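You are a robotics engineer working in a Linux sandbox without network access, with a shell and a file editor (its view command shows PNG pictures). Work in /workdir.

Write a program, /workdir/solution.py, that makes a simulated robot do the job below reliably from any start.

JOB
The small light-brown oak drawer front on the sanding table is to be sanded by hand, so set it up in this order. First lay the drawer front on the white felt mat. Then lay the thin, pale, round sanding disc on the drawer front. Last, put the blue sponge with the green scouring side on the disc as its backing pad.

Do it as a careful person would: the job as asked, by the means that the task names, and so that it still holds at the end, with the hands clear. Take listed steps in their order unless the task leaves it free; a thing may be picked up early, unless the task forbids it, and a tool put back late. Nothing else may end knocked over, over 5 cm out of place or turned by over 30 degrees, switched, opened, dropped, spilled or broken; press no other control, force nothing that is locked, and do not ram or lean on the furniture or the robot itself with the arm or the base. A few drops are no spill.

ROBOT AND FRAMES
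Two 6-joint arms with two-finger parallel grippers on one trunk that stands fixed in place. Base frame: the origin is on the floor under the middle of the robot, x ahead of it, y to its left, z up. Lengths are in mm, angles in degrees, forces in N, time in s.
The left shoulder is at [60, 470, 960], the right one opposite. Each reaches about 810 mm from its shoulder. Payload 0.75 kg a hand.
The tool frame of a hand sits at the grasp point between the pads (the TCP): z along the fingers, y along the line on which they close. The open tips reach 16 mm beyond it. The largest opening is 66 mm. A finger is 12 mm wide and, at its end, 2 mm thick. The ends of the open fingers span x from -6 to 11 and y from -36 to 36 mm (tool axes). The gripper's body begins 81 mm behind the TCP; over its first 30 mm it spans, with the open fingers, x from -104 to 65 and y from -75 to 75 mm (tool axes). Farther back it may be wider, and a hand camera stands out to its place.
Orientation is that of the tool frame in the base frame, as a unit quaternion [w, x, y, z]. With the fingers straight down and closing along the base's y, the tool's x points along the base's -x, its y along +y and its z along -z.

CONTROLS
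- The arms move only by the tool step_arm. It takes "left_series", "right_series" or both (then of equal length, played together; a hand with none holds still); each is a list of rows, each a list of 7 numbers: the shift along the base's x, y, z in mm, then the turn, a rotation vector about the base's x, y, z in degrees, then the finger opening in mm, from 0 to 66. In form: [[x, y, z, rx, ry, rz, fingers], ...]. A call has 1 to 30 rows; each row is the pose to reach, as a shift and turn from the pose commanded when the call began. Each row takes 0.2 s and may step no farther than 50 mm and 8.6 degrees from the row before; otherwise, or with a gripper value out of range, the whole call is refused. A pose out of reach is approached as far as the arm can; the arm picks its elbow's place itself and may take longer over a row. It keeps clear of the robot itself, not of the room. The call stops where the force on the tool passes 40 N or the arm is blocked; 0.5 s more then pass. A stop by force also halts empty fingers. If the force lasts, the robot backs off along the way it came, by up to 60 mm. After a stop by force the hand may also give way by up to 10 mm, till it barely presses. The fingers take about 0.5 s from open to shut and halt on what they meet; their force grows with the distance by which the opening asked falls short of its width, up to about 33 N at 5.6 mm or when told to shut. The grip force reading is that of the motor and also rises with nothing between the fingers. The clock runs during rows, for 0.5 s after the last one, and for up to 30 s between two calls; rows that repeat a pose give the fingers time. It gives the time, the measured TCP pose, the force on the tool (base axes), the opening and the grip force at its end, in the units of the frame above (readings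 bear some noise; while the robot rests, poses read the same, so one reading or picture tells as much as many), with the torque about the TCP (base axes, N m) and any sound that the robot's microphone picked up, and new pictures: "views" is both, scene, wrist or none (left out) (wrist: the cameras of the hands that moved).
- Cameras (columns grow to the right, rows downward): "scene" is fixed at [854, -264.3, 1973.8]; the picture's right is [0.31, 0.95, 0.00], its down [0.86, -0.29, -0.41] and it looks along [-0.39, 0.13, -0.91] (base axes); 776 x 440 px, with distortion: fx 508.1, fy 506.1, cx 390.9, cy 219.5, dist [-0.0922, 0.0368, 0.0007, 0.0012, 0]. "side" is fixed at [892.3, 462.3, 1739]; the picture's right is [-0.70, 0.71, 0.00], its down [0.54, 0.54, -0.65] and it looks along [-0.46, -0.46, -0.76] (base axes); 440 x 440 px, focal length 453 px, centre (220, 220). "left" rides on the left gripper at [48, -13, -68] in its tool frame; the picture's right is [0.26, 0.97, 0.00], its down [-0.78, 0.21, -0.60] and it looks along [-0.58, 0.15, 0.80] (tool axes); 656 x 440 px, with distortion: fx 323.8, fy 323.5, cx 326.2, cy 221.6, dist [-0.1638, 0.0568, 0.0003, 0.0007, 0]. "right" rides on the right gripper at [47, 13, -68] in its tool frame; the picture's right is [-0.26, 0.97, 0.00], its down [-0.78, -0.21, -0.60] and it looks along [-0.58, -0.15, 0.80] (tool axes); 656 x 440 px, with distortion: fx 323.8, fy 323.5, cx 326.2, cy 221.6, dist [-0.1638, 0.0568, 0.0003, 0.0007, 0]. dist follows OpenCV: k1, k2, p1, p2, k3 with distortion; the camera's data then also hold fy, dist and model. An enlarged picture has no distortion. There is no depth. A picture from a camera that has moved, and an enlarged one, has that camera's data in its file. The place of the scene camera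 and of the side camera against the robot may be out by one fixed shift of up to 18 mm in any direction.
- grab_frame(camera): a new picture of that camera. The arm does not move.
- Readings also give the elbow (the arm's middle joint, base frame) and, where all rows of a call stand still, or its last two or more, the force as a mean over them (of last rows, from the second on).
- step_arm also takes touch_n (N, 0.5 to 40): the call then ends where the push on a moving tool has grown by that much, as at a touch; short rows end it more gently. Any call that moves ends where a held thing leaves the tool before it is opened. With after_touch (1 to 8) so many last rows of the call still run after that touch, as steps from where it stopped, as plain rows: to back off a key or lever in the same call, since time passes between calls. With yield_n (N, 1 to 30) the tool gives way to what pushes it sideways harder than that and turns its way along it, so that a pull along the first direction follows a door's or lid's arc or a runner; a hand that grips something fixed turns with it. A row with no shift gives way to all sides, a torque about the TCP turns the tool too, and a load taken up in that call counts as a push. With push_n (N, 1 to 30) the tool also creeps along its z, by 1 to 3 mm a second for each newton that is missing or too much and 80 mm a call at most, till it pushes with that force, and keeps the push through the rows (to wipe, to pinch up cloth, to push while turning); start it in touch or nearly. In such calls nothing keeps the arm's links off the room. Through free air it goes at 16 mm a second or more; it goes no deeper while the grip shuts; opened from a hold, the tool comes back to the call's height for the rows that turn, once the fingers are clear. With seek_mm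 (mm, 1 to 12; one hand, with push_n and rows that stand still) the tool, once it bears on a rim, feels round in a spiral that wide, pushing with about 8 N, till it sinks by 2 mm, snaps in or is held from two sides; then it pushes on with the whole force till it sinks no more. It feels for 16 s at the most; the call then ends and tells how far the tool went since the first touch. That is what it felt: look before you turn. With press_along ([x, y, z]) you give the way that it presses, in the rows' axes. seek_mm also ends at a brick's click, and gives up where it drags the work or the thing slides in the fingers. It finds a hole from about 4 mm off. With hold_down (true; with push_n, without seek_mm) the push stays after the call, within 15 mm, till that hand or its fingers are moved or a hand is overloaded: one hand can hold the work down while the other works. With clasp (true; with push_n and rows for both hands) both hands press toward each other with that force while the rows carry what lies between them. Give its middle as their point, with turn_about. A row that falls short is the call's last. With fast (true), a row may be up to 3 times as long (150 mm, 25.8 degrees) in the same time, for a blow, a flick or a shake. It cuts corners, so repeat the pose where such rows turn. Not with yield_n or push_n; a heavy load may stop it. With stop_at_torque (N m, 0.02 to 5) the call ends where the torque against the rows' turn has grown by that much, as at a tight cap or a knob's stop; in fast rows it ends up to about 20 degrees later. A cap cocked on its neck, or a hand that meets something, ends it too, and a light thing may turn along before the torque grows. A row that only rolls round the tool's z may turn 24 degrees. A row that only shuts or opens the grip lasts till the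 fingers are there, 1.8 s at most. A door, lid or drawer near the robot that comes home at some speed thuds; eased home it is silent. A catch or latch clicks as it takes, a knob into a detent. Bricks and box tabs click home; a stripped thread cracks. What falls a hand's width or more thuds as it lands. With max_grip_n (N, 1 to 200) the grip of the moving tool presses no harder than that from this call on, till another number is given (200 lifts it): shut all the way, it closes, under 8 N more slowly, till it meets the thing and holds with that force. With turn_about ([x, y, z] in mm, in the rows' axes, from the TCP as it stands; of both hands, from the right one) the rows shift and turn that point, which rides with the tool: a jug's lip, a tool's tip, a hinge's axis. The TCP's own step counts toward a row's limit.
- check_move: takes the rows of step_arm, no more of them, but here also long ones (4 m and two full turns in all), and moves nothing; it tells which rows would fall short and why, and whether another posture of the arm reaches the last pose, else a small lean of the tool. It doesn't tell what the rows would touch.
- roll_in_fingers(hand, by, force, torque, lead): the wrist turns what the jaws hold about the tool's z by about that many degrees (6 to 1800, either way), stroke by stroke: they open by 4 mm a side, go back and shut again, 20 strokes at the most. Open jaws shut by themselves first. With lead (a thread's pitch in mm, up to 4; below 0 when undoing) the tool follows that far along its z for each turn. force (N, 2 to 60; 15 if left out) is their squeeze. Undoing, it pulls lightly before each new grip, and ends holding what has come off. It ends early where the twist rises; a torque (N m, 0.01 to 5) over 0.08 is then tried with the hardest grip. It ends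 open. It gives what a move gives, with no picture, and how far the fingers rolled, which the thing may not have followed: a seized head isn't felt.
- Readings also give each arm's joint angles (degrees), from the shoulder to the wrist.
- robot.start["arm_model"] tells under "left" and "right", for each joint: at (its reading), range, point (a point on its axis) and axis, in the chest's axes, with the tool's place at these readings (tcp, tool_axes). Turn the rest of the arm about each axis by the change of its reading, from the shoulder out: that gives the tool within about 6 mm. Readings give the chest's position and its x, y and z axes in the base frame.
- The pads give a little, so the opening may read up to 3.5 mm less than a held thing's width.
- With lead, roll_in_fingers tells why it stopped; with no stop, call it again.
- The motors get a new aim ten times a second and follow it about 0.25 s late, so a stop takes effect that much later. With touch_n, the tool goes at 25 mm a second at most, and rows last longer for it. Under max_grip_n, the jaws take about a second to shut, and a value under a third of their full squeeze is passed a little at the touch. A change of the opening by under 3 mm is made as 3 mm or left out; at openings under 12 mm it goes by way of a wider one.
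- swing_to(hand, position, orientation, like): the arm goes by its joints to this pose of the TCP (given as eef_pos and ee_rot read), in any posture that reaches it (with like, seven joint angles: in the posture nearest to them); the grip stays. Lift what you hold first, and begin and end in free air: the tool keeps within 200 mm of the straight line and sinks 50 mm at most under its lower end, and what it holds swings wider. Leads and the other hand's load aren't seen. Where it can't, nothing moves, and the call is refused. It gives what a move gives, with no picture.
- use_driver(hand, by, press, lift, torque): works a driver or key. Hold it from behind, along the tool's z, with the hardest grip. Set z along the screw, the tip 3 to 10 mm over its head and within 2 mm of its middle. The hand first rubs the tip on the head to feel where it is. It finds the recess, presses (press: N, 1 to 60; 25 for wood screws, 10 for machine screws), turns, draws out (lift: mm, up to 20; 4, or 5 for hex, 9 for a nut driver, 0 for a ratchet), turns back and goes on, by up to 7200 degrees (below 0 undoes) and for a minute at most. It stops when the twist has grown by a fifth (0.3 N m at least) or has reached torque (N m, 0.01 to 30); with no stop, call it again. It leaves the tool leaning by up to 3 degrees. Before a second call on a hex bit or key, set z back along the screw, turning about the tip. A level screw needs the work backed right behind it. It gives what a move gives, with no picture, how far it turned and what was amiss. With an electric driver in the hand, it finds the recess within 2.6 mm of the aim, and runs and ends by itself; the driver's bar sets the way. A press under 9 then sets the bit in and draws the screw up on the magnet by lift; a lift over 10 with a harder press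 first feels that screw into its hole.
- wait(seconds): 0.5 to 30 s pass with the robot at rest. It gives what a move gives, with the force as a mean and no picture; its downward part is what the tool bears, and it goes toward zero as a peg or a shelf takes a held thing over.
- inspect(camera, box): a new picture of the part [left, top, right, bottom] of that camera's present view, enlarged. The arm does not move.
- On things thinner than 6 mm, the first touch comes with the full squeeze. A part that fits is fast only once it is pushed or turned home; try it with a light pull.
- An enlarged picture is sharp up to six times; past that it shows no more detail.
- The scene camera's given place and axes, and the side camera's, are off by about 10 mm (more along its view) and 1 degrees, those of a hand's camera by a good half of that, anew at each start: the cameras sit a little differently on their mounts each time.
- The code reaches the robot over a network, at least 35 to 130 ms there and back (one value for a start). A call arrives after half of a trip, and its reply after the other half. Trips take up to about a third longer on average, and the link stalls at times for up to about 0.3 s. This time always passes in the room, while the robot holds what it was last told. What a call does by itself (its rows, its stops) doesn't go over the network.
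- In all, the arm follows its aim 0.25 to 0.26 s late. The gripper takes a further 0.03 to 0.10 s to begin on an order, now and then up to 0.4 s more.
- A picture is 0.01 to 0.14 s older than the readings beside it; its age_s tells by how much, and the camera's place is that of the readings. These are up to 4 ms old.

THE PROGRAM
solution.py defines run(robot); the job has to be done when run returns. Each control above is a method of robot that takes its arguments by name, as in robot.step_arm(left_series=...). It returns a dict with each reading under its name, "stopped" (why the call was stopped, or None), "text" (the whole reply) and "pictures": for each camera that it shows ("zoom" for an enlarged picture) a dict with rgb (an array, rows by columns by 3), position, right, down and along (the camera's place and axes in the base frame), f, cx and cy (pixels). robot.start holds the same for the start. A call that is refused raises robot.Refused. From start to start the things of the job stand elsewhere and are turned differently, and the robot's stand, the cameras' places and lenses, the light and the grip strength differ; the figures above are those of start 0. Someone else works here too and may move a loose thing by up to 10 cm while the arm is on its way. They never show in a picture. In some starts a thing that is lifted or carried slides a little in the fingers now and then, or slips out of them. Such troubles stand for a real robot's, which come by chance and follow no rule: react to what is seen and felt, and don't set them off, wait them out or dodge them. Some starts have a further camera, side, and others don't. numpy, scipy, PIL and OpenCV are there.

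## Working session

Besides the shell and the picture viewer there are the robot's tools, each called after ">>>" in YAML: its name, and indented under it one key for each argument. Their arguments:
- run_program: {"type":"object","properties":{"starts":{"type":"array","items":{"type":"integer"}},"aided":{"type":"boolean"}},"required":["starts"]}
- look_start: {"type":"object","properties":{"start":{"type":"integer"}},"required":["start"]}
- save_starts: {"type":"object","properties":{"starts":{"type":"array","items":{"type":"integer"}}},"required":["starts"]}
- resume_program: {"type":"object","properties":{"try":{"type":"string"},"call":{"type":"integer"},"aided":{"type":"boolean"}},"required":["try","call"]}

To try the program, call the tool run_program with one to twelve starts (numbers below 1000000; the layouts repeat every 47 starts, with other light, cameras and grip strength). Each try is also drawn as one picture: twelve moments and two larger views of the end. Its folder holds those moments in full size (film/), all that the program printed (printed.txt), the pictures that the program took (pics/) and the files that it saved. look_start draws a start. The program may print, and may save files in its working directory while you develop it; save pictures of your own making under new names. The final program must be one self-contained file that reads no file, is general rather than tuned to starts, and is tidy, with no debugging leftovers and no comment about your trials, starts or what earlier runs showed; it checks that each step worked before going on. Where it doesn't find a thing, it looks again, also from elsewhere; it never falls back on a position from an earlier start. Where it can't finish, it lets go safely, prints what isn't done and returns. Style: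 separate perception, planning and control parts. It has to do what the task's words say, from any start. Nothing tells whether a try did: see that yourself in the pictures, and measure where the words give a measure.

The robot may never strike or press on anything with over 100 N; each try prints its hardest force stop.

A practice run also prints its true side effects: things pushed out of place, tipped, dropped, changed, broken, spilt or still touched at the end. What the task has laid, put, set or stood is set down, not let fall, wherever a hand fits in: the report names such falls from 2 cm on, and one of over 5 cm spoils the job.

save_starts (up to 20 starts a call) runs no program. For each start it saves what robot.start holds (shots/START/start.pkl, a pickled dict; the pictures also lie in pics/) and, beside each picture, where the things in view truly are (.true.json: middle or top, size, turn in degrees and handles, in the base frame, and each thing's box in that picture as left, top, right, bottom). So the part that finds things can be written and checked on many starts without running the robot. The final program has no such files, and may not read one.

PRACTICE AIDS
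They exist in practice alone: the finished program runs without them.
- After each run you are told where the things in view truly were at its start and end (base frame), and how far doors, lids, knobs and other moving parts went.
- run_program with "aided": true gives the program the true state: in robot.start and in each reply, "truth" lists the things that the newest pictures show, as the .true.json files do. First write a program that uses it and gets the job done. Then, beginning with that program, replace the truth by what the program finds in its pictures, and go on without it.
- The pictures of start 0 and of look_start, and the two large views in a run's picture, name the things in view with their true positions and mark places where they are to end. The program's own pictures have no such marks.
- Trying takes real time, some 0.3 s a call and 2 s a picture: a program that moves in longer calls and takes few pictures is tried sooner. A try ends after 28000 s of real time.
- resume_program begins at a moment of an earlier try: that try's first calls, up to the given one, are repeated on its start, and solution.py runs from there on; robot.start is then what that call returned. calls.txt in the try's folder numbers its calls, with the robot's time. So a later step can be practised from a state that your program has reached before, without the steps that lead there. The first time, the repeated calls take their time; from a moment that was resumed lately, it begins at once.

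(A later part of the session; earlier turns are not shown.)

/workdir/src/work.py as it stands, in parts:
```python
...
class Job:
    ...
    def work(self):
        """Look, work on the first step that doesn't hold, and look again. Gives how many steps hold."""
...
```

>>> run_program:
  starts: [484,487,940,962,965,492,471,473,479,489,497,503]
  aided: true

```text
start 484: the program ran to its end; ended at 143 s after 138 calls; force stops 0; side effects: none; picture: runs/033_start484/film.png
truly, at the start (base frame, mm): oak drawer front middle [540.0, -247.0, 930.0], turned 0.0 degrees; clean filter mat middle [510.0, -15.0, 924.0], turned -90.0 degrees; new P240 sanding disc middle [520.0, 151.0, 921.0], turned -90.0 degrees; sponge middle [546.0, 374.0, 936.0]; emergency stop middle [688.0, -841.0, 870.0], slid to 0.0 (shut 0.0, open 6.0); zone selector middle [670.0, -876.0, 859.0], turned to 0.0 degrees (shut 0.0, open 90.0); yellow reset button middle [650.0, -909.0, 853.0], slid to -0.0 (shut 0.0, open 4.0); red stop button middle [610.0, -968.0, 849.0], slid to -0.0 (shut 0.0, open 4.0)
truly, at the end (base frame, mm): oak drawer front middle [510.0, -16.0, 936.0], turned -1.0 degrees; clean filter mat middle [510.0, -14.0, 923.0], turned -90.0 degrees; new P240 sanding disc middle [512.0, -23.0, 946.0], turned -150.0 degrees; sponge middle [507.0, -15.0, 963.0]
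truly, parts that move: emergency stop slides from 0 (shut) to 6 (open) mm: 0 at the start, 0 to 0 on the way, 0 at the end; zone selector turns from 0 (shut) to 90 (open) degrees: 0 at the start, 0 to 0 on the way, 0 at the end; yellow reset button slides from 0 (shut) to 4 (open) mm: -0 at the start, -0 to -0 on the way, -0 at the end; red stop button slides from 0 (shut) to 4 (open) mm: -0 at the start, -0 to -0 on the way, -0 at the end; fan filter louvre turns from 0 (shut) to 80 (open) degrees: -0 at the start, -0 to -0 on the way, -0 at the end; sander switch slides from 0 (shut) to 10 (open) mm: 0 at the start, 0 to 0 on the way, 0 at the end
Done.

start 487: the program ran to its end; ended at 147 s after 154 calls; force stops 0; side effects: none; picture: runs/033_start487/film.png
truly, at the start (base frame, mm): oak drawer front middle [501.0, -271.0, 930.0], turned 40.0 degrees; clean filter mat middle [460.0, -15.0, 924.0], turned -90.0 degrees; new P240 sanding disc middle [547.0, 199.0, 921.0], turned 48.0 degrees; sponge middle [456.0, 445.0, 936.0]; emergency stop middle [638.0, -841.0, 870.0], slid to 0.0 (shut 0.0, open 6.0); zone selector middle [620.0, -876.0, 859.0], turned to 0.0 degrees (shut 0.0, open 90.0); yellow reset button middle [601.0, -909.0, 853.0], slid to -0.0 (shut 0.0, open 4.0); vacuum selector middle [578.0, -937.0, 855.0], turned to 0.0 degrees (shut 0.0, open 60.0); red stop button middle [560.0, -968.0, 849.0], slid to -0.0 (shut 0.0, open 4.0); green start button middle [540.0, -999.0, 847.0], slid to -0.0 (shut 0.0, open 4.0)
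truly, at the end (base frame, mm): oak drawer front middle [463.0, -14.0, 936.0], turned -1.0 degrees; clean filter mat middle [460.0, -15.0, 923.0], turned -90.0 degrees; new P240 sanding disc middle [461.0, -12.0, 948.0], turned -21.0 degrees; sponge middle [461.0, -6.0, 965.0]
truly, parts that move: emergency stop slides from 0 (shut) to 6 (open) mm: 0 at the start, 0 to 0 on the way, 0 at the end; zone selector turns from 0 (shut) to 90 (open) degrees: 0 at the start, 0 to 0 on the way, 0 at the end; yellow reset button slides from 0 (shut) to 4 (open) mm: -0 at the start, -0 to -0 on the way, -0 at the end; vacuum selector turns from 0 (shut) to 60 (open) degrees: 0 at the start, 0 to 0 on the way, 0 at the end; red stop button slides from 0 (shut) to 4 (open) mm: -0 at the start, -0 to -0 on the way, -0 at the end; green start button slides from 0 (shut) to 4 (open) mm: -0 at the start, -0 to -0 on the way, -0 at the end; sander switch slides from 0 (shut) to 10 (open) mm: 0 at the start, 0 to 0 on the way, 0 at the end
Done.

start 940: the program ran to its end; ended at 188 s after 189 calls; force stops 0; side effects: none; picture: runs/033_start940/film.png
truly, at the start (base frame, mm): oak drawer front middle [552.0, -208.0, 930.0], turned 8.0 degrees; clean filter mat middle [510.0, 35.0, 924.0], turned -90.0 degrees; new P240 sanding disc middle [615.0, 207.0, 921.0], turned -77.0 degrees; sponge middle [554.0, 353.0, 936.0]; emergency stop middle [688.0, -791.0, 870.0], slid to 0.0 (shut 0.0, open 6.0); zone selector middle [670.0, -826.0, 859.0], turned to 0.0 degrees (shut 0.0, open 90.0); vacuum selector middle [628.0, -887.0, 855.0], turned to 0.0 degrees (shut 0.0, open 60.0); yellow reset button middle [650.0, -859.0, 853.0], slid to -0.0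 (shut 0.0, open 4.0); red stop button middle [610.0, -918.0, 849.0], slid to -0.0 (shut 0.0, open 4.0); green start button middle [590.0, -949.0, 847.0], slid to -0.0 (shut 0.0, open 4.0)
truly, at the end (base frame, mm): oak drawer front middle [512.0, 32.0, 936.0], turned -1.0 degrees; clean filter mat middle [510.0, 35.0, 923.0], turned -90.0 degrees; new P240 sanding disc middle [514.0, 37.0, 945.0], turned -139.0 degrees; sponge middle [512.0, 34.0, 962.0]
truly, parts that move: emergency stop slides from 0 (shut) to 6 (open) mm: 0 at the start, 0 to 0 on the way, 0 at the end; zone selector turns from 0 (shut) to 90 (open) degrees: 0 at the start, 0 to 0 on the way, 0 at the end; vacuum selector turns from 0 (shut) to 60 (open) degrees: 0 at the start, 0 to 0 on the way, 0 at the end; yellow reset button slides from 0 (shut) to 4 (open) mm: -0 at the start, -0 to -0 on the way, -0 at the end; red stop button slides from 0 (shut) to 4 (open) mm: -0 at the start, -0 to -0 on the way, -0 at the end; green start button slides from 0 (shut) to 4 (open) mm: -0 at the start, -0 to -0 on the way, -0 at the end; fan filter louvre turns from 0 (shut) to 80 (open) degrees: -0 at the start, -0 to -0 on the way, -0 at the end; sander switch slides from 0 (shut) to 10 (open) mm: 0 at the start, 0 to 0 on the way, 0 at the end
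Setback: the front isn't where it was
Done.

start 962: the program ran to its end; ended at 142 s after 137 calls; force stops 0; side effects: none; picture: runs/033_start962/film.png
truly, at the start (base frame, mm): oak drawer front middle [521.0, -254.0, 930.0], turned -151.0 degrees; clean filter mat middle [460.0, -15.0, 924.0], turned -90.0 degrees; new P240 sanding disc middle [458.0, 165.0, 921.0], turned 90.0 degrees; sponge middle [437.0, 457.0, 936.0]; emergency stop middle [638.0, -841.0, 870.0], slid to 0.0 (shut 0.0, open 6.0); zone selector middle [620.0, -876.0, 859.0], turned to 0.0 degrees (shut 0.0, open 90.0); yellow reset button middle [600.0, -909.0, 853.0], slid to -0.0 (shut 0.0, open 4.0); vacuum selector middle [578.0, -937.0, 855.0], turned to 0.0 degrees (shut 0.0, open 60.0); red stop button middle [560.0, -968.0, 849.0], slid to -0.0 (shut 0.0, open 4.0); green start button middle [539.0, -999.0, 847.0], slid to -0.0 (shut 0.0, open 4.0)
truly, at the end (base frame, mm): oak drawer front middle [458.0, -15.0, 936.0], turned -180.0 degrees; clean filter mat middle [460.0, -14.0, 923.0], turned -90.0 degrees; new P240 sanding disc middle [460.0, -10.0, 947.0], turned 16.0 degrees; sponge middle [463.0, -9.0, 965.0]
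truly, parts that move: emergency stop slides from 0 (shut) to 6 (open) mm: 0 at the start, 0 to 0 on the way, 0 at the end; zone selector turns from 0 (shut) to 90 (open) degrees: 0 at the start, 0 to 0 on the way, 0 at the end; yellow reset button slides from 0 (shut) to 4 (open) mm: -0 at the start, -0 to -0 on the way, -0 at the end; vacuum selector turns from 0 (shut) to 60 (open) degrees: 0 at the start, 0 to 0 on the way, 0 at the end; red stop button slides from 0 (shut) to 4 (open) mm: -0 at the start, -0 to -0 on the way, -0 at the end; green start button slides from 0 (shut) to 4 (open) mm: -0 at the start, -0 to -0 on the way, -0 at the end
Done.

start 965: the program ran to its end; ended at 134 s after 139 calls; force stops 0; side effects: none; picture: runs/033_start965/film.png
truly, at the start (base frame, mm): oak drawer front middle [540.0, -247.0, 930.0], turned 0.0 degrees; clean filter mat middle [510.0, -15.0, 924.0], turned -90.0 degrees; new P240 sanding disc middle [520.0, 146.0, 921.0], turned -90.0 degrees; sponge middle [580.0, 276.0, 936.0]; emergency stop middle [688.0, -841.0, 870.0], slid to 0.0 (shut 0.0, open 6.0); zone selector middle [670.0, -876.0, 859.0], turned to 0.0 degrees (shut 0.0, open 90.0); vacuum selector middle [628.0, -937.0, 855.0], turned to 0.0 degrees (shut 0.0, open 60.0); yellow reset button middle [650.0, -909.0, 853.0], slid to -0.0 (shut 0.0, open 4.0); red stop button middle [610.0, -968.0, 849.0], slid to -0.0 (shut 0.0, open 4.0)
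truly, at the end (base frame, mm): oak drawer front middle [511.0, -13.0, 936.0], turned 0.0 degrees; clean filter mat middle [510.0, -14.0, 923.0], turned -90.0 degrees; new P240 sanding disc middle [509.0, -12.0, 948.0], turned -166.0 degrees; sponge middle [504.0, -10.0, 965.0]
truly, parts that move: emergency stop slides from 0 (shut) to 6 (open) mm: 0 at the start, 0 to 0 on the way, 0 at the end; zone selector turns from 0 (shut) to 90 (open) degrees: 0 at the start, 0 to 0 on the way, 0 at the end; vacuum selector turns from 0 (shut) to 60 (open) degrees: 0 at the start, 0 to 0 on the way, 0 at the end; yellow reset button slides from 0 (shut) to 4 (open) mm: -0 at the start, -0 to -0 on the way, -0 at the end; red stop button slides from 0 (shut) to 4 (open) mm: -0 at the start, -0 to -0 on the way, -0 at the end; fan filter louvre turns from 0 (shut) to 80 (open) degrees: -0 at the start, -0 to -0 on the way, -0 at the end; sander switch slides from 0 (shut) to 10 (open) mm: 0 at the start, 0 to 0 on the way, 0 at the end
Done.

start 492: the program ran to its end; ended at 166 s after 161 calls; force stops 0; side effects: none; picture: runs/033_start492/film.png
truly, at the start (base frame, mm): oak drawer front middle [521.0, -254.0, 930.0], turned -151.0 degrees; clean filter mat middle [460.0, -15.0, 924.0], turned -90.0 degrees; new P240 sanding disc middle [458.0, 165.0, 921.0], turned 90.0 degrees; sponge middle [437.0, 457.0, 936.0]; emergency stop middle [638.0, -841.0, 870.0], slid to 0.0 (shut 0.0, open 6.0); zone selector middle [620.0, -876.0, 859.0], turned to 0.0 degrees (shut 0.0, open 90.0); yellow reset button middle [600.0, -909.0, 853.0], slid to -0.0 (shut 0.0, open 4.0); vacuum selector middle [578.0, -937.0, 855.0], turned to 0.0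 degrees (shut 0.0, open 60.0); red stop button middle [560.0, -968.0, 849.0], slid to -0.0 (shut 0.0, open 4.0); green start button middle [539.0, -999.0, 847.0], slid to -0.0 (shut 0.0, open 4.0)
truly, at the end (base frame, mm): oak drawer front middle [462.0, -15.0, 936.0], turned 179.0 degrees; clean filter mat middle [460.0, -15.0, 923.0], turned -90.0 degrees; new P240 sanding disc middle [464.0, -14.0, 948.0], turned 24.0 degrees; sponge middle [461.0, -11.0, 965.0]
truly, parts that move: emergency stop slides from 0 (shut) to 6 (open) mm: 0 at the start, 0 to 0 on the way, 0 at the end; zone selector turns from 0 (shut) to 90 (open) degrees: 0 at the start, 0 to 0 on the way, 0 at the end; yellow reset button slides from 0 (shut) to 4 (open) mm: -0 at the start, -0 to -0 on the way, -0 at the end; vacuum selector turns from 0 (shut) to 60 (open) degrees: 0 at the start, 0 to 0 on the way, 0 at the end; red stop button slides from 0 (shut) to 4 (open) mm: -0 at the start, -0 to -0 on the way, -0 at the end; green start button slides from 0 (shut) to 4 (open) mm: -0 at the start, -0 to -0 on the way, -0 at the end
Setback: the fingers missed the drawer front's rim
Done.

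start 471: the program ran to its end; ended at 155 s after 154 calls; force stops 0; side effects: none; picture: runs/033_start471/film.png
truly, at the start (base frame, mm): oak drawer front middle [562.0, -313.0, 930.0], turned -85.0 degrees; clean filter mat middle [510.0, -65.0, 924.0], turned -90.0 degrees; new P240 sanding disc middle [537.0, 119.0, 921.0], turned 42.0 degrees; sponge middle [522.0, 313.0, 936.0]
truly, at the end (base frame, mm): oak drawer front middle [506.0, -63.0, 936.0], turned 0.0 degrees; clean filter mat middle [509.0, -65.0, 923.0], turned -90.0 degrees; new P240 sanding disc middle [509.0, -65.0, 947.0], turned -28.0 degrees; sponge middle [503.0, -60.0, 965.0]
truly, parts that move: fan filter louvre turns from 0 (shut) to 80 (open) degrees: -0 at the start, -0 to -0 on the way, -0 at the end
Done.

start 473: the program ran to its end; ended at 160 s after 155 calls; force stops 0; side effects: none; picture: runs/033_start473/film.png
truly, at the start (base frame, mm): oak drawer front middle [497.0, -231.0, 930.0], turned 179.0 degrees; clean filter mat middle [460.0, -15.0, 924.0], turned -90.0 degrees; new P240 sanding disc middle [537.0, 225.0, 921.0], turned -136.0 degrees; sponge middle [509.0, 515.0, 936.0]; emergency stop middle [638.0, -841.0, 870.0], slid to 0.0 (shut 0.0, open 6.0); zone selector middle [620.0, -876.0, 859.0], turned to 0.0 degrees (shut 0.0, open 90.0); yellow reset button middle [601.0, -909.0, 853.0], slid to -0.0 (shut 0.0, open 4.0); vacuum selector middle [578.0, -937.0, 855.0], turned to 0.0 degrees (shut 0.0, open 60.0); red stop button middle [560.0, -968.0, 849.0], slid to -0.0 (shut 0.0, open 4.0)
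truly, at the end (base frame, mm): oak drawer front middle [460.0, -14.0, 936.0], turned -179.0 degrees; clean filter mat middle [460.0, -15.0, 923.0], turned -90.0 degrees; new P240 sanding disc middle [457.0, -10.0, 948.0], turned 155.0 degrees; sponge middle [457.0, -11.0, 965.0]
truly, parts that move: emergency stop slides from 0 (shut) to 6 (open) mm: 0 at the start, 0 to 0 on the way, 0 at the end; zone selector turns from 0 (shut) to 90 (open) degrees: 0 at the start, 0 to 0 on the way, 0 at the end; yellow reset button slides from 0 (shut) to 4 (open) mm: -0 at the start, -0 to -0 on the way, -0 at the end; vacuum selector turns from 0 (shut) to 60 (open) degrees: 0 at the start, 0 to 0 on the way, 0 at the end; red stop button slides from 0 (shut) to 4 (open) mm: -0 at the start, -0 to -0 on the way, -0 at the end; fan filter louvre turns from 0 (shut) to 80 (open) degrees: -0 at the start, -0 to -0 on the way, -0 at the end; sander switch slides from 0 (shut) to 10 (open) mm: 0 at the start, 0 to 0 on the way, 0 at the end
Done.

start 479: the program ran to its end; ended at 188 s after 187 calls; force stops 0; side effects: none; picture: runs/033_start479/film.png
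truly, at the start (base frame, mm): oak drawer front middle [574.0, -212.0, 930.0], turned 92.0 degrees; clean filter mat middle [510.0, 35.0, 924.0], turned -90.0 degrees; new P240 sanding disc middle [622.0, 203.0, 921.0], turned 92.0 degrees; sponge middle [558.0, 434.0, 936.0]; emergency stop middle [688.0, -791.0, 870.0], slid to 0.0 (shut 0.0, open 6.0); zone selector middle [670.0, -826.0, 859.0], turned to 0.0 degrees (shut 0.0, open 90.0); vacuum selector middle [628.0, -887.0, 855.0], turned to 0.0 degrees (shut 0.0, open 60.0); yellow reset button middle [651.0, -859.0, 853.0], slid to -0.0 (shut 0.0, open 4.0); red stop button middle [610.0, -918.0, 849.0], slid to -0.0 (shut 0.0, open 4.0)
truly, at the end (base frame, mm): oak drawer front middle [506.0, 36.0, 936.0], turned 180.0 degrees; clean filter mat middle [510.0, 35.0, 923.0], turned -90.0 degrees; new P240 sanding disc middle [499.0, 44.0, 945.0], turned 30.0 degrees; sponge middle [500.0, 42.0, 962.0]
truly, parts that move: emergency stop slides from 0 (shut) to 6 (open) mm: 0 at the start, 0 to 0 on the way, 0 at the end; zone selector turns from 0 (shut) to 90 (open) degrees: 0 at the start, 0 to 0 on the way, 0 at the end; vacuum selector turns from 0 (shut) to 60 (open) degrees: 0 at the start, 0 to 0 on the way, 0 at the end; yellow reset button slides from 0 (shut) to 4 (open) mm: -0 at the start, -0 to -0 on the way, -0 at the end; red stop button slides from 0 (shut) to 4 (open) mm: -0 at the start, -0 to -0 on the way, -0 at the end; fan filter louvre turns from 0 (shut) to 80 (open) degrees: -0 at the start, -0 to -0 on the way, -0 at the end
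Setback: the front isn't where it was
Done.

start 489: the program ran to its end; ended at 176 s after 171 calls; force stops 0; side effects: none; picture: runs/033_start489/film.png
truly, at the start (base frame, mm): oak drawer front middle [554.0, -273.0, 930.0], turned -21.0 degrees; clean filter mat middle [510.0, -15.0, 924.0], turned -90.0 degrees; new P240 sanding disc middle [542.0, 212.0, 921.0], turned -53.0 degrees; sponge middle [487.0, 545.0, 936.0]; emergency stop middle [688.0, -841.0, 870.0], slid to 0.0 (shut 0.0, open 6.0); zone selector middle [670.0, -876.0, 859.0], turned to 0.0 degrees (shut 0.0, open 90.0); yellow reset button middle [650.0, -909.0, 853.0], slid to -0.0 (shut 0.0, open 4.0); vacuum selector middle [628.0, -937.0, 855.0], turned to 0.0 degrees (shut 0.0, open 60.0)
truly, at the end (base frame, mm): oak drawer front middle [510.0, -16.0, 936.0], turned -1.0 degrees; clean filter mat middle [510.0, -15.0, 923.0], turned -90.0 degrees; new P240 sanding disc middle [509.0, -15.0, 948.0], turned -127.0 degrees; sponge middle [506.0, -13.0, 965.0]
truly, parts that move: emergency stop slides from 0 (shut) to 6 (open) mm: 0 at the start, 0 to 0 on the way, 0 at the end; zone selector turns from 0 (shut) to 90 (open) degrees: 0 at the start, 0 to 0 on the way, 0 at the end; yellow reset button slides from 0 (shut) to 4 (open) mm: -0 at the start, -0 to -0 on the way, -0 at the end; vacuum selector turns from 0 (shut) to 60 (open) degrees: 0 at the start, 0 to 0 on the way, 0 at the end; sander switch slides from 0 (shut) to 10 (open) mm: 0 at the start, 0 to 0 on the way, 0 at the end
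Done.

start 497: the program ran to its end; ended at 155 s after 141 calls; force stops 0; side effects: none; picture: runs/033_start497/film.png
truly, at the start (base frame, mm): oak drawer front middle [507.0, -333.0, 930.0], turned -20.0 degrees; clean filter mat middle [460.0, -115.0, 924.0], turned -90.0 degrees; new P240 sanding disc middle [564.0, 78.0, 921.0], turned 70.0 degrees; sponge middle [522.0, 364.0, 936.0]
truly, at the end (base frame, mm): oak drawer front middle [458.0, -113.0, 936.0], turned 0.0 degrees; clean filter mat middle [460.0, -115.0, 923.0], turned -90.0 degrees; new P240 sanding disc middle [456.0, -109.0, 947.0], turned -1.0 degrees; sponge middle [453.0, -105.0, 965.0]
truly, parts that move: sander switch slides from 0 (shut) to 10 (open) mm: 0 at the start, 0 to 0 on the way, 0 at the end
Done.

start 503: the program ran to its end; ended at 167 s after 173 calls; force stops 0; side effects: none; picture: runs/033_start503/film.png
truly, at the start (base frame, mm): oak drawer front middle [577.0, -296.0, 930.0], turned 8.0 degrees; clean filter mat middle [510.0, -65.0, 924.0], turned -90.0 degrees; new P240 sanding disc middle [526.0, 167.0, 921.0], turned 97.0 degrees; sponge middle [526.0, 337.0, 936.0]
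truly, at the end (base frame, mm): oak drawer front middle [511.0, -68.0, 936.0], turned -1.0 degrees; clean filter mat middle [510.0, -65.0, 923.0], turned -90.0 degrees; new P240 sanding disc middle [508.0, -69.0, 947.0], turned 28.0 degrees; sponge middle [505.0, -63.0, 965.0]
truly, parts that move: fan filter louvre turns from 0 (shut) to 80 (open) degrees: -0 at the start, -0 to -0 on the way, -0 at the end; sander switch slides from 0 (shut) to 10 (open) mm: 0 at the start, 0 to 0 on the way, 0 at the end
Setback: the fingers missed the drawer front's rim
Done.
```

```bash
cd /workdir; python dev/summ.py 033; for s in 492 503; do echo == $s; sed -n 1,48p runs/033_start$s/dbg.txt | cut -c1-190; done
```

```text
033_start471 drag_front carry_front rake_disc carry_disc put_sponge | f-m [-3.  2.] d-f [ 3. -2.] s-d [-6.  5.] z [16. 27. 45.]
033_start473 drag_front carry_front rake_disc carry_disc put_sponge | f-m [0. 1.] d-f [-3.  4.] s-d [ 0. -1.] z [16. 28. 45.]
033_start479 drag_front drag_front carry_front rake_disc carry_disc put_sponge | f-m [-4.  1.] d-f [-7.  8.] s-d [ 1. -2.] z [16. 25. 42.]
      #163 STOP stopped in row 2 (left hand): the held thing left 
      #17 Setback: the front isn't where it was
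033_start484 carry_front rake_disc carry_disc put_sponge | f-m [ 0. -2.] d-f [ 2. -7.] s-d [-5.  8.] z [16. 26. 43.]
      #126 put_sponge disc moved [ 4. -2. -1.]
      #127 put_sponge disc moved [ 0. -5. -1.]
033_start487 drag_front carry_front rake_disc carry_disc put_sponge | f-m [3. 1.] d-f [-2.  2.] s-d [0. 6.] z [16. 28. 45.]
033_start489 drag_front carry_front rake_disc rake_disc carry_disc put_sponge | f-m [ 0. -1.] d-f [-1.  1.] s-d [-3.  2.] z [16. 28. 45.]
033_start492 drag_front drag_front carry_front rake_disc carry_disc put_sponge | f-m [2. 0.] d-f [2. 1.] s-d [-3.  3.] z [16. 28. 45.]
      #22 Setback: the fingers missed the drawer front's rim
033_start497 drag_front carry_front rake_disc carry_disc put_sponge | f-m [-2.  2.] d-f [-2.  4.] s-d [-3.  4.] z [16. 27. 45.]
033_start503 drag_front drag_front carry_front rake_disc carry_disc put_sponge | f-m [ 1. -3.] d-f [-3. -1.] s-d [-3.  6.] z [16. 27. 45.]
      #21 Setback: the fingers missed the drawer front's rim
033_start940 drag_front carry_front drag_front carry_front rake_disc carry_disc put_sponge | f-m [ 2. -3.] d-f [2. 5.] s-d [-2. -3.] z [16. 25. 42.]
      #41 Setback: the front isn't where it was
033_start962 drag_front carry_front rake_disc carry_disc put_sponge | f-m [-2. -1.] d-f [2. 5.] s-d [3. 1.] z [16. 27. 45.]
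033_start965 carry_front rake_disc carry_disc put_sponge | f-m [1. 1.] d-f [-2.  1.] s-d [-5.  2.] z [16. 28. 45.]
== 492
FAULTS None
  travel #1 t1.6 l tip [-167.8  468.7  193.3] op 66.0 gf 0.1 F [10  0  8] q [  0 -24 101   0 102   0] 
  travel #2 t2.9 r tip [-167.3 -471.2  191.9] op 66.0 gf 0.0 F [12 -1  6] q [  0 -24 101   0 103   0] 
SURVEY #2-7 t2.9
    mat [ 60.9 -21.1   0. ] yaw -0.0 true [ 61.5 -22. ] z[0. 8.] yaw -90.0 tilt 90
    front [ 122.1 -261.     0. ] yaw 29.2 true [ 122.5 -261. ] z[ 0. 21.] yaw -151.0 tilt 0
    disc [ 59.3 159.2   0. ] yaw -90.0 true [ 59.5 158. ] z[0. 2.] yaw 90.0 tilt 0
    sponge [ 37.6 452.6   0. ] yaw 61.9 true [ 38.5 450. ] z[32.] yaw None tilt None
  travel #8 t5.5 r tip [  36.7 -264.3  137.2] op 66.0 gf 0.1 F [-12  -7  -4] q [30  9 83 -2 83 30] 
  fingers (66,) #9 t6.6 r tip [  37.2 -263.6  136.6] op 66.0 gf 0.2 F [-11  -8  -4] q [30  9 83 -3 83 30]
  look #10 True jump [ -7.4  -8.2 -37.3] [-0.5 -0.2 -0.5] res [-0.  -0.1 -0. ] q0 [ 0.1  0.2  0.4  0.4 -0.9 -0.4]
STEP drag_front #10 t6.6
  fingers (42,) #11 t8.4 r tip [  30.8 -271.3   99.5] op 42.0 gf 0.1 F [-12  -8  -3] q [30 10 83 -2 82 30]
  follow   err [ 0.3  0.2 -1.3] #12 t9.3 r tip [  31.1 -271.1  128.7] op 42.0 gf 0.0 F [-5 -3 -8] q [30  9 78 -2 87 30]
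  travel #13 t10.6 r tip [ 108.1 -342.5  137.5] op 42.0 gf 0.1 F [-20  -5 -10] q [ 17  23  55   0 100 -12] 
  look #14 True jump [-0.7 -0.5  0.1] [-0.1 -0.1  0.1] res [-0.1  0.  -0.1] q0 [-0.2  0.   0.1  0.5 -0.6 -0.6]
  reach 1 err [ 0.8 -1.8  3. ] #15 t12.3 r tip [ 145.9 -323.4   69. ] op 42.0 gf 0.1 F [-20  -7  -6] q [ 18  33  52   0  95 -11]
  look #16 True jump [0.  0.3 0.1] [ 0.   0.  -0.1] res [-0.1  0.2  0.1] q0 [ 0.  -0.  -0.   0.5 -0.5 -0.5]
  confirm #17 front [ 121.8 -260.9    0. ] yaw 29.0 exp [ 122.1 -261.     0. ] 0.80 29.0 true [ 122.5 -261. ] z[ 0. 21.] yaw -151.0 tilt 0
  reach 1 err [-1.2  1.2 -0.1] #18 t13.8 r tip [ 153.1 -317.4   27.9] op 42.0 gf 0.1 F [2 0 7] q [ 18  35  56   0  88 -11]
  follow C err [0.7 0.1 2.5] #19 t15.1 r tip [ 153.8 -317.4   16.5] op 42.0 gf 0.0 F [ 1 -2 12] q [ 18  36  58   0  86 -11]
  let_go (0,) #20 t16.3 r tip [ 153.4 -316.1   16.9] op 0.0 gf 19.3 F [-11  -4  -3] q [ 19  36  58   0  87 -11]
  let_go (42, 66) #21 t17.4 r tip [ 153.5 -316.    17. ] op 41.5 gf 0.0 F [-7 -3 -3] q [ 19  36  58   0  86 -11]
  follow   err [-0.2 -0.3 -2.3] #22 t18.8 r tip [ 153.2 -316.5   54.6] op 41.5 gf 0.0 F [-19  -6  -6] q [ 19  36  50  -1  94 -11]
PRINT #22 Setback: the fingers missed the drawer front's rim
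  follow   err [-1.5 -0.5 -5.8] #23 t19.7 r tip [ 137.9 -315.5  124.2] op 41.5 gf 0.1 F [23  8  3] q [ 19  31  52  -1  98 -10]
  travel #24 t21.5 r tip [-108.4 -467.7  229.5] op 41.5 gf 0.0 F [10  0  5] q [  0 -24 101   0 103   0] 
SURVEY #24-29 t21.5
    mat [ 60.9 -21.1   0. ] yaw -0.0 true [ 61.5 -22. ] z[0. 8.] yaw -90.0 tilt 90
    front [ 200.7 -317.6    0. ] yaw 31.2 true [ 200.5 -318. ] z[ 0. 21.] yaw -149.0 tilt 0
    disc [ 59.6 159.4   0. ] yaw -90.0 true [ 59.5 158. ] z[0. 2.] yaw 90.0 tilt 0
    sponge [ 37.6 452.7   0. ] yaw 61.9 true [ 38.5 450. ] z[32.] yaw None tilt None
  travel #30 t23.6 r tip [  36.4 -320.4  136.9] op 41.5 gf 0.0 F [-12  -6  -5] q [23  4 90 -2 81 23] 
  fingers (66,) #31 t26.2 r tip [  36.9 -319.8  136.9] op 65.5 gf 0.0 F [-1  0  0] q [23  4 89 -2 81 23]
  look #32 True jump [ -7.8  -8.7 -37.3] [-0.5 -0.  -0.4] res [-0. -0. -0.] q0 [ 0.   0.2  0.4  0.4 -0.8 -0.4]
STEP drag_front #32 t26.2
  fingers (42,) #33 t28.0 r tip [  29.  -328.5   99.4] op 41.5 gf 0.2 F [3 2 2] q [23  5 90 -1 80 23]
  follow   err [1.2 0.3 0.2] #34 t28.9 r tip [  30.2 -328.2  130.2] op 41.5 gf 0.0 F [ 2  1 -8] q [23  5 84 -1 86 23]
  travel #35 t30.1 r tip [ 119.7 -287.7  137.2] op 41.5 gf 0.1 F [-16  -7  -7] q [22 20 61  2 86 -9] 
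  look #36 True jump [-0.2  0.3  0.9] [ 0.  -0.6 -0.1] res [-0.   0.1  0. ] q0 [ 0.2 -0.2  0.6  0.5 -1.2 -0.3]
  reach 1 err [ 0.6 -1.4  4.3] #37 t31.9 r tip [ 167.1 -262.5   70.3] op 41.5 gf 0.0 F [-20  -9  -4] q [23 32 54  2 82 -9]
  look #38 True jump [-0.  -0.1 -0.4] [0. 0. 0.] res [ 0.2  0.1 -0.2] q0 [ 0.1 -0.   0.6  0.4 -1.3 -0.3]
  confirm #39 front [ 200.9 -317.6    0. ] yaw 31.2 exp [ 200.7 -317.6    0. ] 0.77 31.0 true [ 200.5 -318. ] z[ 0. 21.] yaw -149.0 tilt 0
  reach 1 err [ 1.3 -0.2  1.2] #40 t33.3 r tip [ 167.8 -261.4   30.2] op 41.5 gf 0.2 F [2 0 6] q [23 33 61  2 74 -9]
  follow C err [0.2 0.1 2.2] #41 t34.6 r tip [ 168.1 -261.3   17.2] op 41.5 gf 0.1 F [ 4  2 13] q [23 33 64  2 70 -9]
  let_go (0,) #42 t35.8 r tip [ 168.9 -262.4   18. ] op 17.8 gf 27.4 F [20  9  9] q [23 32 64  2 70 -9]
  confirm #43 front [ 202.3 -319.6    0. ] yaw 31.2 exp [ 200.7 -317.6    0. ] 0.77 30.0 true [ 202.5 -320. ] z[ 0. 21.] yaw -149.0 tilt 0
  follow C err [ 1.6 -1.6 -0. ] #44 t41.2 r tip [  67.6 -142.7   19. ] op 17.8 gf 27.2 F [-11 -14  -6] q [43 30 68 -9 73 44]
== 503
FAULTS None
  travel #1 t1.7 l tip [-168.   468.8  193. ] op 66.1 gf 0.1 F [11 -1  8] q [  0 -24 101   0 102   0] 
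  travel #2 t3.3 r tip [-170.1 -471.9  192.8] op 66.1 gf 0.0 F [10 -1  9] q [  0 -24 101   0 103   0] 
SURVEY #2-7 t3.3
    mat [ 61.1 -22.    0. ] yaw -0.0 true [ 61.5 -22. ] z[0. 8.] yaw -90.0 tilt 90
    front [ 129.8 -253.2    0. ] yaw 8.0 true [ 128.5 -253. ] z[ 0. 21.] yaw 8.0 tilt 0
    disc [ 77.7 210.9   0. ] yaw -90.0 true [ 77.5 210. ] z[0. 2.] yaw 97.0 tilt 0
    sponge [ 77.8 381.8   0. ] yaw -71.9 true [ 77.5 380. ] z[32.] yaw None tilt None
  travel #8 t6.0 r tip [  35.9 -255.7  136.3] op 66.1 gf 0.0 F [-15  -6  -6] q [20 15 69 -2 91 20] 
  fingers (66,) #9 t7.2 r tip [  36.6 -255.   136.3] op 66.1 gf 0.0 F [-15  -6  -6] q [20 15 69 -2 91 20]
  look #10 True jump [ -2.9 -24.7  -2.6] [-1.   0.1  2.9] res [-0.  -0.1  0. ] q0 [-1.9 -0.3  0.1  1.1 -0.1  1. ]
STEP drag_front #10 t7.2
  fingers (42,) #11 t9.0 r tip [  34.6 -279.7  134.2] op 41.9 gf 0.1 F [-9 -4 -2] q [18 14 69 -1 91 21]
  travel #12 t10.0 r tip [  84.9 -324.8  136.4] op 41.9 gf 0.0 F [-17  -4  -7] q [11 18 64 -1 86  3] 
  look #13 True jump [ 1.2  1.5 -0.2] [-0.5  0.2 -0.2] res [ 0.2  0.3 -0.2] q0 [-0.8 -0.4  0.3  1.4  0.   1.9]
  reach 1 err [ 0.1 -0.6  1.6] #14 t11.7 r tip [ 139.1 -319.1   67.6] op 41.9 gf 0.0 F [-20  -3  -4] q [12 29 60 -1 79  3]
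  look #15 True jump [-0.1  0.4 -0.3] [ 0.1 -0.1 -0.1] res [-0.1  0.2 -0.2] q0 [-0.4 -0.2  0.1  1.3 -0.1  2.1]
  confirm #16 front [ 129.7 -252.8    0. ] yaw 8.0 exp [ 129.8 -253.2    0. ] 0.61 25.0 true [ 128.5 -253. ] z[ 0. 21.] yaw 8.0 tilt 0
  reach 1 err [ 0.1 -0.3  1.1] #17 t13.0 r tip [ 139.2 -318.8   30.1] op 41.9 gf 0.0 F [ 2 -1  6] q [12 29 67 -1 72  5]
  follow C err [ 1.4 -0.2  2.6] #18 t14.4 r tip [ 140.6 -319.    17.6] op 41.9 gf 0.0 F [ 9  2 13] q [12 30 68 -1 69  5]
  let_go (0,) #19 t15.6 r tip [ 140.8 -320.4   17.8] op 0.0 gf 25.5 F [-2 -1 -1] q [12 30 68 -1 69  5]
  let_go (42, 66) #20 t16.7 r tip [ 140.7 -319.9   18.1] op 41.9 gf 0.0 F [0 0 0] q [12 30 68 -1 69  5]
  follow   err [ 0.   0.9 -5.4] #21 t18.1 r tip [ 140.8 -319.5   52.4] op 41.9 gf 0.1 F [ 0  1 -8] q [12 29 62 -1 76  5]
PRINT #21 Setback: the fingers missed the drawer front's rim
  follow   err [-0.1 -0.2 -0.8] #22 t19.2 r tip [ 126.9 -298.2  129.2] op 41.9 gf 0.0 F [ 0  0 -7] q [13 27 53 -3 88  2]
  travel #23 t21.0 r tip [-163.6 -401.6  196. ] op 41.9 gf 0.1 F [10  1  7] q [  0 -24 101   0 103   0] 
SURVEY #23-28 t21.0
    mat [ 61.1 -22.    0. ] yaw -0.0 true [ 61.5 -22. ] z[0. 8.] yaw -90.0 tilt 90
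    front [ 150.3 -303.2    0. ] yaw 8.8 true [ 149.5 -303. ] z[ 0. 21.] yaw 9.0 tilt 0
    disc [ 77.7 210.8   0. ] yaw -90.0 true [ 77.5 210. ] z[0. 2.] yaw 97.0 tilt 0
    sponge [ 77.8 381.8   0. ] yaw -71.9 true [ 77.5 380. ] z[32.] yaw None tilt None
  travel #29 t23.4 r tip [  35.3 -305.6  135.8] op 41.9 gf 0.0 F [-15  -5  -6] q [13 12 73 -1 90 14] 
  fingers (66,) #30 t24.8 r tip [  36.9 -304.5  136.1] op 65.9 gf 0.1 F [-13  -4  -5] q [13 12 73 -1 90 14]
  look #31 True jump [ -2.6 -24.6  -2.7] [-1.   0.   2.9] res [-0.  -0.1  0. ] q0 [-2.  -0.2  0.1  1.1 -0.1  1. ]
STEP drag_front #31 t24.8
  fingers (42,) #32 t26.5 r tip [  34.9 -328.5  133.6] op 41.9 gf 0.1 F [-11  -2  -5] q [11 12 73  0 89 15]
  travel #33 t27.5 r tip [ 105.6 -375.4  136.5] op 41.9 gf 0.0 F [-19  -2  -7] q [ 4 21 60  1 87 -4] 
  look #34 True jump [1.3 2.1 0. ] [-0.5  0.1 -0.3] res [ 0.1  0.3 -0.1] q0 [-0.7 -0.4  0.4  1.4 -0.1  1.9]
  reach 1 err [-1.1 -1.2  1.2] #35 t29.3 r tip [ 159.3 -369.6   67.2] op 41.9 gf 0.2 F [-22  -4  -6] q [ 6 32 55  1 81 -3]
  look #36 True jump [-0.2  0.4 -0.6] [-0.   0.  -0.1] res [ 0.1  0.1 -0.2] q0 [-0.4 -0.   0.   1.3 -0.1  2.1]
  confirm #37 front [ 150.4 -302.8    0. ] yaw 8.8 exp [ 150.3 -303.2    0. ] 0.84 34.0 true [ 149.5 -303. ] z[ 0. 21.] yaw 9.0 tilt 0
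  reach 2 err [ 1.9  0.4 -0.9] #39 t31.4 r tip [ 162.3 -368.    28.1] op 41.9 gf 0.2 F [ 5  0 -4] q [ 6 33 61  1 74 -3]
  follow C err [0.  0.  2.4] #40 t32.7 r tip [ 162.3 -367.9   17.4] op 41.9 gf 0.1 F [ 6  0 10] q [ 6 33 63  1 72 -3]
  let_go (0,) #41 t33.9 r tip [ 162.1 -367.3   17.6] op 17.6 gf 33.0 F [15  2  6] q [ 6 33 63  1 72 -3]
  confirm #42 front [ 150.4 -301.4    0. ] yaw 8.8 exp [ 150.3 -303.2    0. ] 0.77 30.0 true [ 149.5 -302. ] z[ 0. 21.] yaw 9.0 tilt 0
  follow C err [ 2.5 -5.2 -1.6] #43 t39.3 r tip [  68.5 -279.1   17.4] op 17.6 gf 32.3 F [20  5  2] q [20 19 86 -5 64 22]
  let_go (42, 66) #44 t40.5 r tip [  67.7 -277.6   17.3] op 41.8 gf 0.2 F [5 3 2] q [20 19 86 -5 64 22]
  follow   err [ 0.8 -1.5 -1.9] #45 t42.0 r tip [  69.3 -280.6   55.5] op 41.8 gf 0.1 F [ 1 -1 -7] q [20 17 81 -5 71 22]
```

```bash
cd /workdir; rm -rf src_v3; cp -r src src_v3; awk 'length>120{print FILENAME": "FNR": "length": "$0}' src/p1.py src/p2.py src/p3.py; python -m pyflakes src/work.py; python - <<'EOF'
import ast,re
src=open('/workdir/src/work.py').read()
tree=ast.parse(src)
names=[]
for n in ast.walk(tree):
    if isinstance(n,(ast.FunctionDef,ast.ClassDef)): names.append(n.name)
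for n in tree.body:
    if isinstance(n,ast.Assign):
        for t in ast.walk(n.targets[0]):
            if isinstance(t,ast.Name): names.append(t.id)
    if isinstance(n,(ast.Import,ast.ImportFrom)):
        names+= [a.asname or a.name for a in n.names]
for k in sorted(set(names)):
    c=len(re.findall(r'\b'+k+r'\b',src))
    if c<2: print('unused',k)
print('no docstring:',[n.name for n in ast.walk(tree) if isinstance(n,(ast.FunctionDef,ast.ClassDef)) and not ast.get_docstring(n) and n.end_lineno-n.lineno>5])
EOF
cat dev/ed.py
```

```text
src/p3.py: 46: 123:                 np.r_[(model.place - seen.place) / 0.6, turn_of(seen.axes.T @ model.axes) / 0.2] for model, seen in pairs])
src/p3.py: 141: 121:             commands.append(self.command_for(joints + (self.leads[0] * (1 - pushes) + self.leads[1] * (1 + pushes)) / 2))
src/p3.py: 224: 124:         """Unless that is known, near a place along the table: find the camera on the hand, then the hand over the table."""
unused run
no docstring: ['local_outline', 'Job', 'project', 'add', '__init__', 'enlarge', 'search', 'lay_front', 'drag_front', 'carry_front', 'lay_disc', 'rake_disc', 'carry_disc', 'put_sponge']
def sub(f,a,b):
    f='/workdir/src/'+f
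    s=open(f).read(); assert s.count(a)==1,(f,a,s.count(a)); open(f,'w').write(s.replace(a,b))
def between(f,a,b,new):
    f='/workdir/src/'+f
    s=open(f).read(); assert s.count(a)==1,(a,s.count(a)); i=s.index(a); j=s.index(b,i) if b else len(s); open(f,'w').write(s[:i]+new+s[j:])
python3.13: No module named pyflakes
```

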